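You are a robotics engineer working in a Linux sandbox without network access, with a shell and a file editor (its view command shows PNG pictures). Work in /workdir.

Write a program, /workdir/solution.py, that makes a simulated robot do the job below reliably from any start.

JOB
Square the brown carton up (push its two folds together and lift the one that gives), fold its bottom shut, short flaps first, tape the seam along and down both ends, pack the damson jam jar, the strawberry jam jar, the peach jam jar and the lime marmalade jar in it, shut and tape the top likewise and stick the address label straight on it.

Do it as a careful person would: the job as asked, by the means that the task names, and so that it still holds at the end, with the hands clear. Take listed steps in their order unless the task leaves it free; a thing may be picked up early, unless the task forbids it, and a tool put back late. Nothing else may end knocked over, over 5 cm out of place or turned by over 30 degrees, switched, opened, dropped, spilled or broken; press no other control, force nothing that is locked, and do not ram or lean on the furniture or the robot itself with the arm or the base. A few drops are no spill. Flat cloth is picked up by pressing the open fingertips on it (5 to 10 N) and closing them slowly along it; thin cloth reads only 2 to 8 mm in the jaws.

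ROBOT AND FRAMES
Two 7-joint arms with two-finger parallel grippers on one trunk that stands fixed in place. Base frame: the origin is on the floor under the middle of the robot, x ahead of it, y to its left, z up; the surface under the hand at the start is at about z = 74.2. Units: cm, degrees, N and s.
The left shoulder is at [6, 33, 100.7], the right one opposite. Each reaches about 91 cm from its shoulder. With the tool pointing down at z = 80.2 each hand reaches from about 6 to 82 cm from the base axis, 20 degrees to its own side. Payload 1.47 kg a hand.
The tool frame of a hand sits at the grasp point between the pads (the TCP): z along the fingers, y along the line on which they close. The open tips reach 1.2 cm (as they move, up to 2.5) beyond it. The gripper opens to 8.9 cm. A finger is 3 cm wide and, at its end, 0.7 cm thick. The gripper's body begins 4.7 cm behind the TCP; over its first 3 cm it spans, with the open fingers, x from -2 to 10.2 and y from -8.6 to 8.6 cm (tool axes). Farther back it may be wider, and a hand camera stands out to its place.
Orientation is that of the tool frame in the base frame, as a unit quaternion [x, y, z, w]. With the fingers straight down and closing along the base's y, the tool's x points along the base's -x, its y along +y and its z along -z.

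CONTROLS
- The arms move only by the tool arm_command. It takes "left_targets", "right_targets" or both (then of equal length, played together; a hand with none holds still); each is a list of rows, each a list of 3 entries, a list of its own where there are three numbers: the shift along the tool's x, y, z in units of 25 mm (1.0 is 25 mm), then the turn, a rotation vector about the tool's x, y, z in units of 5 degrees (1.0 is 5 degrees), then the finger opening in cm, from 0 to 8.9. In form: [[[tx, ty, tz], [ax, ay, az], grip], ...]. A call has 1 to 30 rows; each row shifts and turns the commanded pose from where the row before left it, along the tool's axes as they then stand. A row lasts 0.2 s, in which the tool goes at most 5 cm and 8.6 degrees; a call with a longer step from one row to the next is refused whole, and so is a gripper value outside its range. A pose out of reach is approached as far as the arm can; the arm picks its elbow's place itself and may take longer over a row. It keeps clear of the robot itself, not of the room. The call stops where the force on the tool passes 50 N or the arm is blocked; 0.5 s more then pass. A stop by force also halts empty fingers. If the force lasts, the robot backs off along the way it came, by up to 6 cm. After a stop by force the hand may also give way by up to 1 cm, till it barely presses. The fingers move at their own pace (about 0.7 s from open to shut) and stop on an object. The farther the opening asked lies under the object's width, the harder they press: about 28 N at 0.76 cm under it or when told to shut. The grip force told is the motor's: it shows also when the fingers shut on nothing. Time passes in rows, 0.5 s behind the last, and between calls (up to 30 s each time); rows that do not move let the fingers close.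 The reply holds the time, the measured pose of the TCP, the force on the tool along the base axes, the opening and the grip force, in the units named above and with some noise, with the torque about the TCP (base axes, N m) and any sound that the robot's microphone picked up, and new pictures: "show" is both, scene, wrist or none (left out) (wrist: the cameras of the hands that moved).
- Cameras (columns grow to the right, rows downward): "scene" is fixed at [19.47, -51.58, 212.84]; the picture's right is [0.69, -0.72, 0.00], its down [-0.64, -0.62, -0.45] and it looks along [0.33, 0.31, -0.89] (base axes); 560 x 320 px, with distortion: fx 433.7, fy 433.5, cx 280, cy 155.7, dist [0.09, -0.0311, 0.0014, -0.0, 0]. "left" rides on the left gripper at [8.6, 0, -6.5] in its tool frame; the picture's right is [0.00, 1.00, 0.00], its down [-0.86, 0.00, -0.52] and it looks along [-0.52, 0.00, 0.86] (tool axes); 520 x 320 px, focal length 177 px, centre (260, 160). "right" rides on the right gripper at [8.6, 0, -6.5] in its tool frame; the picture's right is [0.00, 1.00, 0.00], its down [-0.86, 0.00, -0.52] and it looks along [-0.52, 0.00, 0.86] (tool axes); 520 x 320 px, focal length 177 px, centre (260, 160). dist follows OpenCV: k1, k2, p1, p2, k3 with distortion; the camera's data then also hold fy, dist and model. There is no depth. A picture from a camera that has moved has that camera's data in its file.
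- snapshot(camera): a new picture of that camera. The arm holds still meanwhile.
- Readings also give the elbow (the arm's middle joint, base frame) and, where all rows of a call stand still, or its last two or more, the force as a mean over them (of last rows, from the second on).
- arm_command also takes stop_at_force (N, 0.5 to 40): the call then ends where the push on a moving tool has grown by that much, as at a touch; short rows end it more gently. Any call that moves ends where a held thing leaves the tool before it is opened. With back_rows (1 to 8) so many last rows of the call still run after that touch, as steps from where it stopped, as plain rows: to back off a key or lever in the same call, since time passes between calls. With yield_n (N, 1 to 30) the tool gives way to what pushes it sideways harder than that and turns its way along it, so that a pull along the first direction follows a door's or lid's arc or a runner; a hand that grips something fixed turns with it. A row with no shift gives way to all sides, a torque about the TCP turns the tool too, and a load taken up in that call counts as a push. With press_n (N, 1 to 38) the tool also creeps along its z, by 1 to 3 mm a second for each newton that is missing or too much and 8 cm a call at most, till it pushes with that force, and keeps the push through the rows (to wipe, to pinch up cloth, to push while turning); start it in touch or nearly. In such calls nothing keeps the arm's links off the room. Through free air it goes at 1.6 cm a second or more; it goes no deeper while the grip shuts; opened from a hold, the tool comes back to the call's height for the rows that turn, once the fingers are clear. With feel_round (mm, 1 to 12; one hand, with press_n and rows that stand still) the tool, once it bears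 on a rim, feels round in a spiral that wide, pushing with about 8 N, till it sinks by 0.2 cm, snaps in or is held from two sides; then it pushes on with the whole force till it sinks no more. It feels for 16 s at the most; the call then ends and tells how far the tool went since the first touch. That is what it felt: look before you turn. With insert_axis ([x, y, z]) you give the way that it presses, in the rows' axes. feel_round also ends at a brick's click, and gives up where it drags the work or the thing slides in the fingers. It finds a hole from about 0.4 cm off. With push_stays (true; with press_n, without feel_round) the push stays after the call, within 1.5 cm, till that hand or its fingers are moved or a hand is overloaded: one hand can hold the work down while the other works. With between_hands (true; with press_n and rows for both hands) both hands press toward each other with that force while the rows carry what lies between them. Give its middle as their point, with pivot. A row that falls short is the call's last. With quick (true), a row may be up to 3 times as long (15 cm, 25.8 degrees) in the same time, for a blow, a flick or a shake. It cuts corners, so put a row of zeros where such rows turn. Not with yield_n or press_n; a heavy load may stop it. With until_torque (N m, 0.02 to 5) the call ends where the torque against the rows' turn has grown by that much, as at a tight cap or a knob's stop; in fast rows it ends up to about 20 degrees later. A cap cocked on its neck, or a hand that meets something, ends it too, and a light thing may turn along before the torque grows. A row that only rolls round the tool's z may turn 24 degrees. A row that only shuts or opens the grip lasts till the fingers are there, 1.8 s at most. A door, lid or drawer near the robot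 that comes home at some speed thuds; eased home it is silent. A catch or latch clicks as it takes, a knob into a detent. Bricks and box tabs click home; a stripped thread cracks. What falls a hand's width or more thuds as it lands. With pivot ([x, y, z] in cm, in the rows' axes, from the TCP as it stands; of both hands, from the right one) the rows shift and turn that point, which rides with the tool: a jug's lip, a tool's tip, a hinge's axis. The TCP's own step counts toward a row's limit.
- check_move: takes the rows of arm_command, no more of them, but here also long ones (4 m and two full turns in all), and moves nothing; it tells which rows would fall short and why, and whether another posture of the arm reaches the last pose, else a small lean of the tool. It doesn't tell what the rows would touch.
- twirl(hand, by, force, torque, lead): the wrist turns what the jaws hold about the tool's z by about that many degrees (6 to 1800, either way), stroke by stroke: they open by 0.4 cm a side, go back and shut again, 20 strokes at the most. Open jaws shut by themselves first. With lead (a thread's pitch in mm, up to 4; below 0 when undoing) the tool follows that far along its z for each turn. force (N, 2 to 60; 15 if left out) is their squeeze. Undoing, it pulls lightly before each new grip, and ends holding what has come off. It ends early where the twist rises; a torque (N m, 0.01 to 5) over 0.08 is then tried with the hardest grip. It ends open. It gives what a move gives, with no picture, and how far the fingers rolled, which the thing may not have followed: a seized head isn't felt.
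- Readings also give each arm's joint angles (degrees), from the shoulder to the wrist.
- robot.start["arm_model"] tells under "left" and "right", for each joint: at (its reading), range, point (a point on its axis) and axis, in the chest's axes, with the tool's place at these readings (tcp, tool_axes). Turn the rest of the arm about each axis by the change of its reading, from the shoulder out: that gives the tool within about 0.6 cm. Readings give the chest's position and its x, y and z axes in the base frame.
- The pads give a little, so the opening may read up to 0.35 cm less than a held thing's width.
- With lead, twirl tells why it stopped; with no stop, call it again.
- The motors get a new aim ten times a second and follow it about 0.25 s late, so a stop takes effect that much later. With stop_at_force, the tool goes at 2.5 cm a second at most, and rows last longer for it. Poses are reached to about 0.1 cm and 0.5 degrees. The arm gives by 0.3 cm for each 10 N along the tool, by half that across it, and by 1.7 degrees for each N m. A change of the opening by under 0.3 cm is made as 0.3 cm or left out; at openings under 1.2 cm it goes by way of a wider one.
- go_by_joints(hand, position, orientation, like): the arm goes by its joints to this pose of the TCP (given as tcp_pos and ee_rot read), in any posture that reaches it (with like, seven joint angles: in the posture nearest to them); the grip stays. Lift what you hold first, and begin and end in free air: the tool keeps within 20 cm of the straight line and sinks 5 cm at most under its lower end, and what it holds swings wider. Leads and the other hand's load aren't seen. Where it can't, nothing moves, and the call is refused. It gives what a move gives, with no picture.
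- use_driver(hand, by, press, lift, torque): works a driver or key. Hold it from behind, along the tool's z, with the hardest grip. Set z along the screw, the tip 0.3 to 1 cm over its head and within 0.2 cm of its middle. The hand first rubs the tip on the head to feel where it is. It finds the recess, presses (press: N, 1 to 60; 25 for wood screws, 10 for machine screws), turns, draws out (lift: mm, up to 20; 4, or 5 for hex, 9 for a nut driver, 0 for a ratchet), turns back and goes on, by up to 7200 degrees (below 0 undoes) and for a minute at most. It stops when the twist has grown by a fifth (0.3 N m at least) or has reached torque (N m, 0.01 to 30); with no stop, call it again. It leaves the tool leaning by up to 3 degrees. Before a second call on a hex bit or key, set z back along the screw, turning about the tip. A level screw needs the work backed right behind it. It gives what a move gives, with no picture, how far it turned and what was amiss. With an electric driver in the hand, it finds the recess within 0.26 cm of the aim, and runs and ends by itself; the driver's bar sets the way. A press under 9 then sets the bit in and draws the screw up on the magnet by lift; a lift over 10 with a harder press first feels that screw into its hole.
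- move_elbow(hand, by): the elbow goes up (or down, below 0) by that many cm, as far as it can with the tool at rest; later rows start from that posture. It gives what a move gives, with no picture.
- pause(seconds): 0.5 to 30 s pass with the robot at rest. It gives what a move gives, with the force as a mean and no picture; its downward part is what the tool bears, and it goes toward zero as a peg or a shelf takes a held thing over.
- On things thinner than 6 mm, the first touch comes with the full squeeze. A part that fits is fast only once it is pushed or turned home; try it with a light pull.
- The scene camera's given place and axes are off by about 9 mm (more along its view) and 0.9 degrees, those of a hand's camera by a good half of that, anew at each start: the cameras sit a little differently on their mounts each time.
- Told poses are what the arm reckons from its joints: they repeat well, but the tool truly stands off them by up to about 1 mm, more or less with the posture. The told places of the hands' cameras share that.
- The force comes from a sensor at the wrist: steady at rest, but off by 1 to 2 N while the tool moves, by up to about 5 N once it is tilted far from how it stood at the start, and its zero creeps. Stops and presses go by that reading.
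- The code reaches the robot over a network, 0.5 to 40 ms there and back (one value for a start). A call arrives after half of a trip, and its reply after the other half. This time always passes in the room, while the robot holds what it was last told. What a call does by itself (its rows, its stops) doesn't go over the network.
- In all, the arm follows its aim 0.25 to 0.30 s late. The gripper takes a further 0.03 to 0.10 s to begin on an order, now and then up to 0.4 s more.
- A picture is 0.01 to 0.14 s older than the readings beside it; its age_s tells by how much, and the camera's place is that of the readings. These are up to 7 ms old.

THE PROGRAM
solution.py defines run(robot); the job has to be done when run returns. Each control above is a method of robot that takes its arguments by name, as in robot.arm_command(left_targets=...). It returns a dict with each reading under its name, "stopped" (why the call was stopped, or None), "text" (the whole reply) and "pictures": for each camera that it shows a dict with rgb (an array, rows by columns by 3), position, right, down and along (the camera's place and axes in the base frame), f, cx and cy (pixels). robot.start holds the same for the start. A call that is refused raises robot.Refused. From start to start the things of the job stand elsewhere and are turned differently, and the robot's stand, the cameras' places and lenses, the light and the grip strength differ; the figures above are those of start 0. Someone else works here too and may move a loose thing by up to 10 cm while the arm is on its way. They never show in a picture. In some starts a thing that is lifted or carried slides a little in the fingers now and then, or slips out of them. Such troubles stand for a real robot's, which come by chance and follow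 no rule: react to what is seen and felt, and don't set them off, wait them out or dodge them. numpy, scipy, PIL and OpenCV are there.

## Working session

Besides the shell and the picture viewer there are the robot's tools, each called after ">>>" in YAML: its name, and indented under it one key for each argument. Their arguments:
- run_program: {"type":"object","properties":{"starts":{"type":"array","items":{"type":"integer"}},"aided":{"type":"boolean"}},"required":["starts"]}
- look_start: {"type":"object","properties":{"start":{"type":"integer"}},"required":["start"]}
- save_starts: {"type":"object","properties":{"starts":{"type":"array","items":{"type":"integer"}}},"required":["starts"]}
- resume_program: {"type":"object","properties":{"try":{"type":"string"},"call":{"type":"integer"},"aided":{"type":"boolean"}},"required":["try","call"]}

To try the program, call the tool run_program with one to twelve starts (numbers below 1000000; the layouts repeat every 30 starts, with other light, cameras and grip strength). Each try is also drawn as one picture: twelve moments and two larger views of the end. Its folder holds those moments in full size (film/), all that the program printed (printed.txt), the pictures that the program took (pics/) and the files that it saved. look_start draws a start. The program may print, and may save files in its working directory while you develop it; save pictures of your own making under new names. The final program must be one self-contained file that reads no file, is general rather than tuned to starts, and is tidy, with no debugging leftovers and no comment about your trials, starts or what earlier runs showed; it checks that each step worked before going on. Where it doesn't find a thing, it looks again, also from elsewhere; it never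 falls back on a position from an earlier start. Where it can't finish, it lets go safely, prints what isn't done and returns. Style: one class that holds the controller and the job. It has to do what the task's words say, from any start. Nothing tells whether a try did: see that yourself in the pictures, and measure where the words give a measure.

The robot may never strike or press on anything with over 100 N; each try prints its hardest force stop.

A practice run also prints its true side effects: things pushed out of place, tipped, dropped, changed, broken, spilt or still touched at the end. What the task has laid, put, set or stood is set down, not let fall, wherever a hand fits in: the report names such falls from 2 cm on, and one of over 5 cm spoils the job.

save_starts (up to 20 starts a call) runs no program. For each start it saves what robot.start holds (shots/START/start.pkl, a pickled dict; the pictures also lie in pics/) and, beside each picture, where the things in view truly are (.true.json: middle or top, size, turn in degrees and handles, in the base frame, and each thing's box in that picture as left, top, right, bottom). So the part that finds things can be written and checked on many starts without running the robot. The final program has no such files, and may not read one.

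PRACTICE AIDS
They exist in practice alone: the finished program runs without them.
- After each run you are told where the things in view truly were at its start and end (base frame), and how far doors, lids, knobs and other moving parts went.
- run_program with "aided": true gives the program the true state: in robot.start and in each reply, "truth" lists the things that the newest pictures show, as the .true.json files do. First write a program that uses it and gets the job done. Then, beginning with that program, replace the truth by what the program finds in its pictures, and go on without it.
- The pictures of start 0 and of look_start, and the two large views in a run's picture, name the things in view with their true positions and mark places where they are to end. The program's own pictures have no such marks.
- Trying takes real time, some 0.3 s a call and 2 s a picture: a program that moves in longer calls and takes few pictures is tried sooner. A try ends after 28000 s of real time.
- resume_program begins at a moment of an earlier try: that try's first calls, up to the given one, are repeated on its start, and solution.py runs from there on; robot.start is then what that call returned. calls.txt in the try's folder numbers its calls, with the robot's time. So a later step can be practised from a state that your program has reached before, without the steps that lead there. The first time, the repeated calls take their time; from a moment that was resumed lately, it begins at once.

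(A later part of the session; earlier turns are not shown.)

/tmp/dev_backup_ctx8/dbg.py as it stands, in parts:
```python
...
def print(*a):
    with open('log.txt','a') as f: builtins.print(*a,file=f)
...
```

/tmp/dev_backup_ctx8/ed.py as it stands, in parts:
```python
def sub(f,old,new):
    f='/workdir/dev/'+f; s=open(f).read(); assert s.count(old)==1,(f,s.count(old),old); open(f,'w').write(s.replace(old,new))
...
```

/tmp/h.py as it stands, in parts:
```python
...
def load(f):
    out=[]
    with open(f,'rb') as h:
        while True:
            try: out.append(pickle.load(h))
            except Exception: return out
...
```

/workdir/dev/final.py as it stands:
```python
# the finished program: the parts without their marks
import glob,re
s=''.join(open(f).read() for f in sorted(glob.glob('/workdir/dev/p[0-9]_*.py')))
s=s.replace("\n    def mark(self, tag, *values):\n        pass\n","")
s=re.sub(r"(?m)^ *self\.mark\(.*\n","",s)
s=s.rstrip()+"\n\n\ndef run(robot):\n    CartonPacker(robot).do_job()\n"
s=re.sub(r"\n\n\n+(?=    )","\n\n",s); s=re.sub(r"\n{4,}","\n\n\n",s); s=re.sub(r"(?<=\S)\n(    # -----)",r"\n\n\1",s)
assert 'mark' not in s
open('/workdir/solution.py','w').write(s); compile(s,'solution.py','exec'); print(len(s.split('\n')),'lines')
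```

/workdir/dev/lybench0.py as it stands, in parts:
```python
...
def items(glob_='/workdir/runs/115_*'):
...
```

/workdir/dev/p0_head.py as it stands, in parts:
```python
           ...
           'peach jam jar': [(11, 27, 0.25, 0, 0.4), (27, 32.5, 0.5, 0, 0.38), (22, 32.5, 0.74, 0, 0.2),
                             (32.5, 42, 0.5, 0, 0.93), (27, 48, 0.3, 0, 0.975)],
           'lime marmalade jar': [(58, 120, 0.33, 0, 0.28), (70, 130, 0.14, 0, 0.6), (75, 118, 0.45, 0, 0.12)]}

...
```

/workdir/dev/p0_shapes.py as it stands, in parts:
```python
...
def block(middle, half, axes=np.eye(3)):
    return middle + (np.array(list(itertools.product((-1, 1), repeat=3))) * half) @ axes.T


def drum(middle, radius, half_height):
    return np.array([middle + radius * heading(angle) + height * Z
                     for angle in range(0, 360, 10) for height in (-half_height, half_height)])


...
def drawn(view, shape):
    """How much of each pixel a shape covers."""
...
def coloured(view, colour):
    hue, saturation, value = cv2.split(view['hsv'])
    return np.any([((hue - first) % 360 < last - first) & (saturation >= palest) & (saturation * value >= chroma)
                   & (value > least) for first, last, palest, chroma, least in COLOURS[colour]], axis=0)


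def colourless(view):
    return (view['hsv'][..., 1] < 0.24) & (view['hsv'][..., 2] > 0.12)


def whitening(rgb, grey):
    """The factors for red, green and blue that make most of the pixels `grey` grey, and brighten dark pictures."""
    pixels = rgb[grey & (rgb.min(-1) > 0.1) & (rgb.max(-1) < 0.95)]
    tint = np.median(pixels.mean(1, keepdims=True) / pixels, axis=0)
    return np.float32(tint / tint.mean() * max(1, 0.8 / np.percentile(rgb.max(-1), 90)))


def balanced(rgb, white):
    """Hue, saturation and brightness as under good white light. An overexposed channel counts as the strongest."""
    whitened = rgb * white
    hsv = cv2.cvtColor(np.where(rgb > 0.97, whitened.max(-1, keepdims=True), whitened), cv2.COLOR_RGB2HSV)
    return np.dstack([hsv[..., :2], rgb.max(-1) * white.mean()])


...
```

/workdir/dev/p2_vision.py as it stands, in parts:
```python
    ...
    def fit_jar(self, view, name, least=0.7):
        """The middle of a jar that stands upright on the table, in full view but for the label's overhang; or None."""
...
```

View /workdir/v/s373.png

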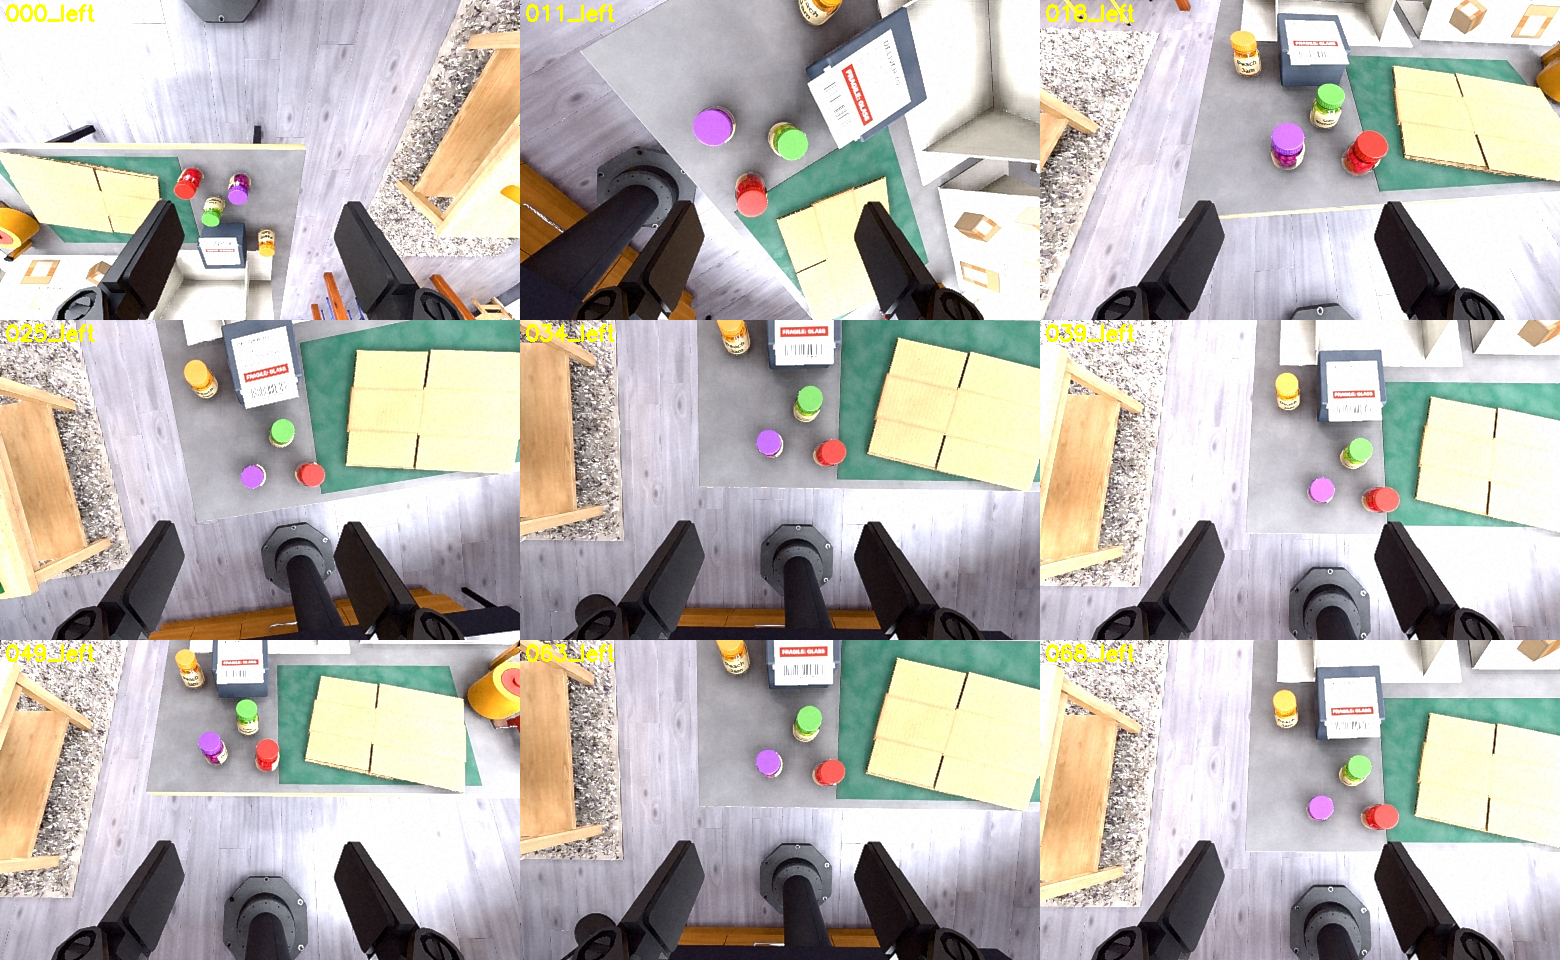

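View /workdir/runs/124_start375/film.png

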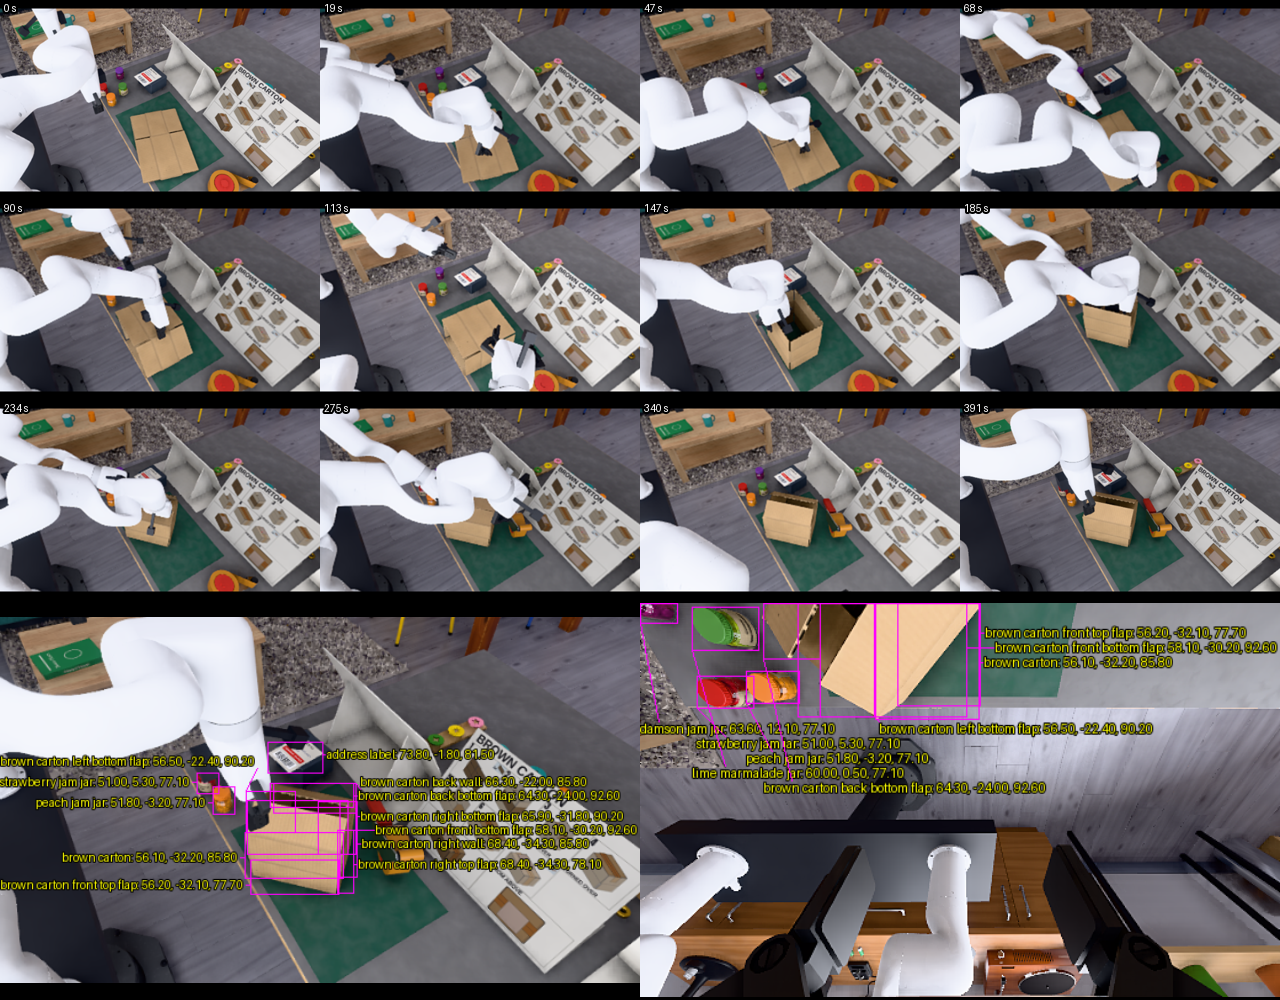

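```bash
cd /workdir && cat dev/kv.py | head -30; cat runs/124_start373/pics/039_left.json; sed -n 130,150p runs/124_start375/calls.txt | tr '\n' ';'; cat > /tmp/p.py <<'E'
exec(open('/workdir/dev/kv.py').read())
import json
def pv(f,white=None):
    j=json.load(open(f[:-3]+'json')); rgb=cv2.GaussianBlur(cv2.imread(f)[...,::-1].astype(np.float32)/255,(0,0),0.7)
    return dict(hand='left',rgb=rgb,hsv=balanced(rgb,np.ones(3,np.float32) if white is None else white),f=j['f'],place=np.array(j['position']),centre=np.array([j['cx'],j['cy']]),axes=np.column_stack([j[a] for a in('right','down','along')]),clear=np.ones(rgb.shape[:2],bool))
V={n:pv(f'/workdir/runs/124_start373/pics/{n}_left.png') for n in('011','018','025','034','039','049')}
r=np.array([V[n]['rgb'] for n in('011','018','025')]); tab=np.array([(drawn(V[n],[block([68,22,74.2],[14,7,0])])>0)&colourless(V[n]) for n in('011','018','025')])
w=whitening(r,tab); print(w)
for n,v in V.items():
    v['hsv']=balanced(v['rgb'],w)
    for nm,sh in(('lid',[drum(np.array([82,19.8,80.3]),1.2,0.05)]),('card',[block([68,-20,75],[5,5,0])])):
        m=drawn(v,sh)>0.9
        if m.sum(): print(n,nm,np.percentile(v['hsv'][m],[10,50,90],axis=0).T.round(2).tolist(),np.median(v['rgb'][m],0).round(2),coloured(v,'peach jam jar')[m].mean().round(2))
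E
python3 /tmp/p.py; cat dev/lidbench.py | head -30
```

```text
# offline helpers for saved views
import glob,pickle,sys
exec(''.join(open(f).read() for f in sorted(glob.glob('/workdir/dev/p[0-9]_*.py'))))
from PIL import Image
np.set_printoptions(precision=2,suppress=True,linewidth=200)
import os,re
NEW_WHITE=True
WHITES=pickle.load(open('/workdir/dev/whites.pkl','rb')) if os.path.exists('/workdir/dev/whites.pkl') else {}
LEVELS=pickle.load(open('/workdir/dev/levels.pkl','rb'))
def kload(f):
    d=pickle.load(open(f,'rb'))
    if NEW_WHITE and not (d['white']==1).all(): d['white']=WHITES.get((int(re.search(r'start(\d+)',f).group(1)),d['hand']),d['white'])
    st=int(re.search(r'start(\d+)',f).group(1))
    if int(re.search(r'runs/(\d+)_',f).group(1))<=95 and (st,d['hand']) in LEVELS: d['white']=np.float32(d['white']/d['white'].mean()*max(1,float(os.environ.get('G',0.8))/LEVELS[st,d['hand']][2]))
    v=d['view']; v['rgb']=v['rgb'].astype(np.float32)/255; v['hsv']=cv2.cvtColor(v['rgb']*d['white'],cv2.COLOR_RGB2HSV) if os.environ.get('OLD') else balanced(v['rgb'],d['white']); return v,d
def overlay(v,shapes=(),mask=None):
    im=(v['rgb']*255).astype(np.uint8).copy()
    if mask is not None: im[mask]=(0.5*im[mask]+np.array([127,0,127])).astype(np.uint8)
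    for sh in shapes:
        m=(drawn(v,sh)>0.5).astype(np.uint8); cs,_=cv2.findContours(m,cv2.RETR_LIST,cv2.CHAIN_APPROX_NONE); cv2.drawContours(im,cs,-1,(0,0,255),1)
    return im
def sheet(ims,cols,out='/workdir/v/a.png',scale=1):
    h=max(i.shape[0] for i in ims); w=max(i.shape[1] for i in ims); rows=-(-len(ims)//cols); S=np.zeros((rows*h,cols*w,3),np.uint8)
    for k,i in enumerate(ims): S[k//cols*h:k//cols*h+i.shape[0],k%cols*w:k%cols*w+i.shape[1]]=i
    if scale!=1: S=cv2.resize(S,None,fx=scale,fy=scale,interpolation=cv2.INTER_AREA if scale<1 else cv2.INTER_LINEAR)
    Image.fromarray(S).save(out)
class Off(CartonPacker):
    def __init__(s,d=None):
        if d: s.mat=d['mat']; s.middle,s.u,s.stance,s.leans=d['box']; s.v=np.cross(Z,s.u); s.jars={}; s.packed=[]; s.gun=d.get('gun')
    def mark(s,tag,*v): print('  ',tag,*[np.round(x,2) if x is not None and not isinstance(x,str) else x for x in v])
{"position": [59.05, 16.88, 112.16], "right": [0.0058, -1.0, -0.0016], "down": [-0.991, -0.0055, -0.1338], "along": [0.1338, 0.0023, -0.991], "f": 177.4, "cx": 260.0, "cy": 160.0, "age_s": 0.089}130 260.5 s go_by_joints;131 262.2 s arm_command;132 262.2 s snapshot;133 263.4 s arm_command;134 265.8 s arm_command;135 266.9 s arm_command;136 269.0 s arm_command;137 269.1 s snapshot;138 273.8 s arm_command;139 275.1 s arm_command;140 276.9 s go_by_joints;141 279.2 s arm_command;142 279.3 s snapshot;143 280.1 s arm_command;144 280.1 s snapshot;145 281.3 s arm_command;146 281.3 s snapshot;147 282.5 s arm_command;148 282.5 s snapshot;149 284.8 s arm_command;150 284.8 s snapshot;[1.   1.02 0.98]
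011 card [[60.0, 60.0, 60.0], [0.19, 0.22, 0.25], [0.98, 1.0, 1.0]] [1.  1.  0.8] 0.0
018 lid [[51.47, 51.92, 52.87], [0.53, 0.55, 0.55], [0.99, 1.0, 1.0]] [1.   0.91 0.46] 0.0
018 card [[60.0, 60.0, 60.0], [0.22, 0.25, 0.27], [0.99, 1.0, 1.0]] [1.   1.   0.78] 0.0
025 lid [[47.7, 48.46, 49.22], [0.54, 0.55, 0.57], [0.99, 1.0, 1.0]] [1.   0.88 0.46] 0.22
025 card [[60.0, 60.0, 60.0], [0.24, 0.27, 0.29], [0.99, 1.0, 1.0]] [1.   0.99 0.76] 0.0
034 lid [[43.26, 43.76, 44.43], [0.56, 0.58, 0.59], [0.99, 0.99, 1.0]] [0.99 0.83 0.43] 1.0
034 card [[52.95, 60.0, 60.0], [0.27, 0.29, 0.31], [0.99, 1.0, 1.0]] [1.   0.98 0.73] 0.01
039 lid [[60.0, 60.0, 60.0], [0.48, 0.49, 0.5], [0.99, 1.0, 1.0]] [1.   1.   0.53] 0.0
039 card [[60.0, 60.0, 60.0], [0.11, 0.14, 0.16], [0.99, 1.0, 1.0]] [1.   1.   0.89] 0.0
049 lid [[50.25, 51.18, 53.07], [0.52, 0.55, 0.56], [0.99, 0.99, 1.0]] [0.99 0.9  0.46] 0.0
049 card [[60.0, 60.0, 60.0], [0.19, 0.22, 0.24], [0.99, 1.0, 1.0]] [1.   1.   0.81] 0.0
exec(open('/workdir/dev/cardbench.py').read().split("if __name__")[0])
class Rec(Off):
    def mark(s,tag,*a): s.last=a
rows={n:[] for n in JARS}
for f,a,stance,v in cases(sys.argv[1]):
    if stance!='upright' or a<0.88: continue
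    view,d=kload(f)
    if d['box'][3][1,0]>20 or d['box'][3][1,1]>-10: continue
    o=Rec(d); o.possible_stances=set(); o.set_carton(v,heading(v[2]),stance)
    for n in JARS:
        T=d['truth'].get(n); inside=None
        if T is not None:
            st=np.array([o.u,o.v])@(T['centre']-o.middle); inside=st if (abs(st)<[10,7]).all() and T['centre'][2]<79 else False
        o.jar_in_carton(view,n); p,c=o.last
        rows[n].append((c,inside,p,f[14:-10]))
for n,R in rows.items():
    pos=sorted([(round(float(c),2),round(float(np.linalg.norm(p-i)),1),f) for c,i,p,f in R if i is not None and i is not False]); neg=sorted([(round(float(c),2),f) for c,i,p,f in R if i is False])[::-1]; unk=sorted([(round(float(c),2),f) for c,i,p,f in R if i is None])
    print(n,len(pos),len(neg),len(unk),'\n  weakest',pos[:3],'worst err',sorted(pos,key=lambda x:-x[1])[:2],'\n  strongest false',neg[:3],'\n  unknown in the middle',[u for u in unk if 0.2<u[0]<0.55][:6])
```

```bash
cd /workdir && (timeout 100 python3 dev/lidbench.py '1[12]*' > /tmp/lid0.txt 2>&1 &) ; sleep 2; python3 - <<'E'
exec(open('/workdir/dev/ed.py').read())
sub('p0_head.py',"(32.5, 42, 0.5, 0, 0.93), (27, 48, 0.3, 0, 0.975)],","(32.5, 42, 0.5, 0, 0.93), (27, 48, 0.3, 0, 0.975), (48, 61, 0.42, 0, 0.975)],")
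sub('p0_head.py',"[(58, 120, 0.33, 0, 0.28),","[(61, 120, 0.33, 0, 0.28),")
E
(timeout 100 python3 dev/lidbench.py '1[12]*' > /tmp/lid1.txt 2>&1 &)
cat >> /tmp/p.py <<'E'
o=Off(); o.mat=np.array([70,-20,74.3]); o.set_carton=None; o.middle,o.u,o.v=np.array([68,-24,74.8]),-Y,X; o.gun=None; o.label=None; o.jars={}; o.packed={}
for n,v in V.items():
    print(n); o.fit_jar(v,'peach jam jar'); o.fit_jar(v,'lime marmalade jar')
E
python3 /tmp/p.py | tail -18
python3 - <<'E'
import glob,cv2,numpy as np,os
r='/workdir/runs/124_start375/'
fs=[r+f'pics/{n}_right.png' for n in('167','177','179','181')]
im=[cv2.imread(f) for f in fs]
s=cv2.imread(sorted(glob.glob(r+'film/*'))[-2]); s=cv2.resize(s[130:290,260:520],(520,320),interpolation=cv2.INTER_CUBIC)
cv2.imwrite('/workdir/v/s375.png',np.vstack([np.hstack(im[:3]),np.hstack([im[3],s,s*0])]))
E
sleep 20; cat /tmp/lid0.txt /tmp/lid1.txt | cut -c1-260
```

```text
011
   fit peach jam jar None 0
   fit lime marmalade jar [69.28  6.04] 0.88
018
   fit peach jam jar [82.71 19.92] 0.91
   fit lime marmalade jar [69.7   5.52] 0.88
025
   fit peach jam jar [82.57 19.67] 0.91
   fit lime marmalade jar [69.41  5.65] 0.84
034
   fit peach jam jar None 0
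   fit lime marmalade jar [69.68  5.64] 0.89
039
   fit peach jam jar [82.55 19.68] 0.89
   fit lime marmalade jar [69.41  5.47] 0.91
049
   fit peach jam jar [82.93 19.88] 0.89
   fit lime marmalade jar [69.95  5.95] 0.89
```

View /workdir/v/s375.png

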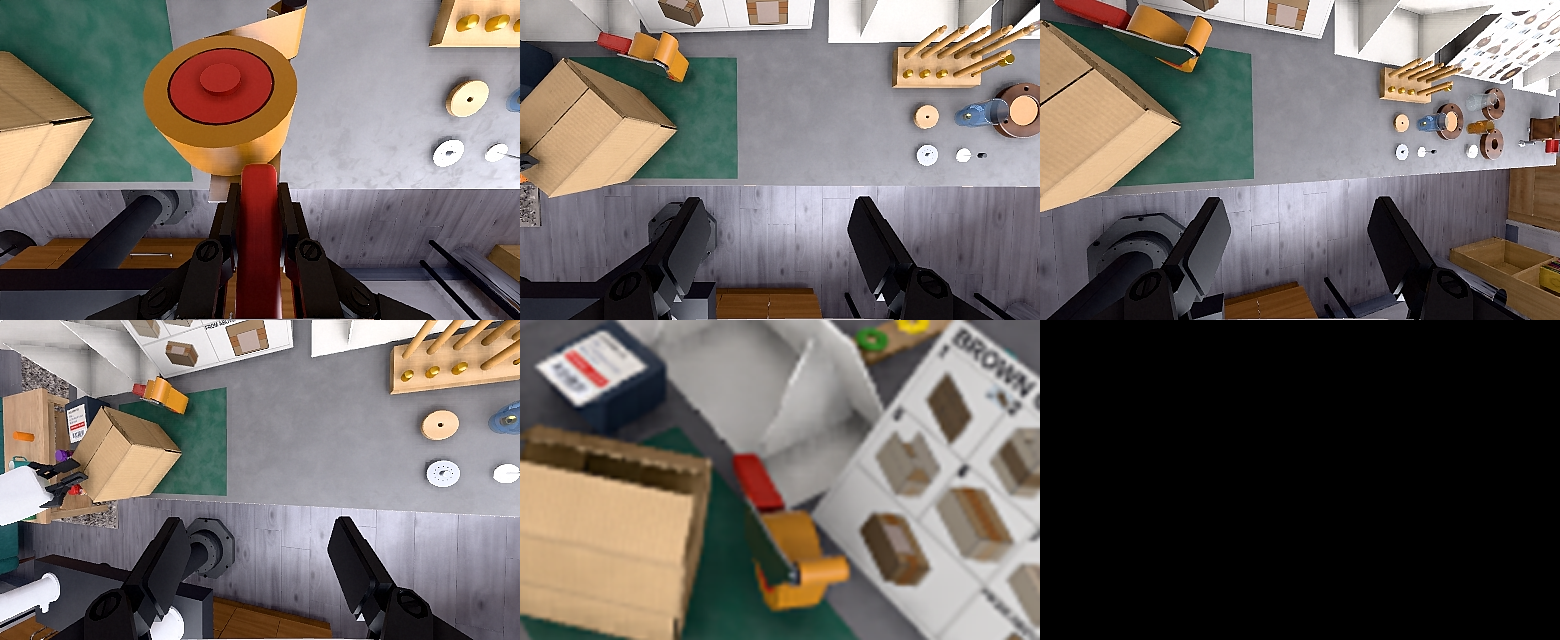

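```bash
cd /workdir && python3 dev/final.py && grep -n '.\{121,\}' solution.py; diff solution.py dev/final_121.py; cat /tmp/lid0.txt | tail -5; cat /tmp/lid1.txt | tail -5; wc -l solution.py
```

```text
1827 lines
73,74c73,74
<                              (32.5, 42, 0.5, 0, 0.93), (27, 48, 0.3, 0, 0.975), (48, 61, 0.42, 0, 0.975)],
<            'lime marmalade jar': [(61, 120, 0.33, 0, 0.28), (70, 130, 0.14, 0, 0.6), (75, 118, 0.45, 0, 0.12)]}
---
>                              (32.5, 42, 0.5, 0, 0.93), (27, 48, 0.3, 0, 0.975)],
>            'lime marmalade jar': [(58, 120, 0.33, 0, 0.28), (70, 130, 0.14, 0, 0.6), (75, 118, 0.45, 0, 0.12)]}
  unknown in the middle []
lime marmalade jar 52 240 0 
  weakest [(0.65, 0.3, '111_start1061/k412'), (0.67, 0.0, '111_start1129/k419'), (0.67, 0.0, '117_start1004/k536')] worst err [(0.69, 0.4, '113_start335/k420'), (0.7, 0.4, '111_start1247/k383')] 
  strongest false [(0.0, '120_start1021/k476'), (0.0, '120_start1021/k460'), (0.0, '120_start1021/k398')] 
  unknown in the middle []
  unknown in the middle []
lime marmalade jar 52 240 0 
  weakest [(0.65, 0.3, '111_start1061/k412'), (0.67, 0.0, '111_start1061/k405'), (0.67, 0.0, '111_start1129/k419')] worst err [(0.7, 0.4, '111_start1247/k383'), (0.65, 0.3, '111_start1061/k412')] 
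  strongest false [(0.0, '120_start1021/k476'), (0.0, '120_start1021/k460'), (0.0, '120_start1021/k398')] 
  unknown in the middle []
1826 solution.py
```

```bash
cd /workdir && diff /tmp/lid0.txt /tmp/lid1.txt; cp solution.py dev/final_125.py; python3 -c "import ast;ast.parse(open('solution.py').read())"; sed -n 66,78p solution.py
```

```text
14c14
<   weakest [(0.65, 0.3, '111_start1061/k412'), (0.67, 0.0, '111_start1129/k419'), (0.67, 0.0, '117_start1004/k536')] worst err [(0.69, 0.4, '113_start335/k420'), (0.7, 0.4, '111_start1247/k383')] 
---
>   weakest [(0.65, 0.3, '111_start1061/k412'), (0.67, 0.0, '111_start1061/k405'), (0.67, 0.0, '111_start1129/k419')] worst err [(0.7, 0.4, '111_start1247/k383'), (0.65, 0.3, '111_start1061/k412')] 

# Ranges of hue, each with a least saturation, chroma and brightness.
COLOURS = {'card': [(12, 52, 0, 0.115, 0), (28, 70, 0, 0.08, 0.93)], 'mat': [(114, 190, 0.2, 0, 0.12)],
           'red': [(-15, 15, 0.45, 0.1, 0), (-20, 8, 0.2, 0, 0.8)], 'dark jam': [(-60, 10, 0.35, 0, 0.06)],
           'damson jam jar': [(255, 335, 0.33, 0, 0.12), (255, 335, 0.2, 0, 0.65)],
           'strawberry jam jar': [(-15, 10, 0.36, 0, 0.12), (-15, 8, 0.2, 0, 0.75)],
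           'peach jam jar': [(11, 27, 0.25, 0, 0.4), (27, 32.5, 0.5, 0, 0.38), (22, 32.5, 0.74, 0, 0.2),
                             (32.5, 42, 0.5, 0, 0.93), (27, 48, 0.3, 0, 0.975), (48, 61, 0.42, 0, 0.975)],
           'lime marmalade jar': [(61, 120, 0.33, 0, 0.28), (70, 130, 0.14, 0, 0.6), (75, 118, 0.45, 0, 0.12)]}


def sin(degrees):
    return np.sin(np.radians(degrees))
```

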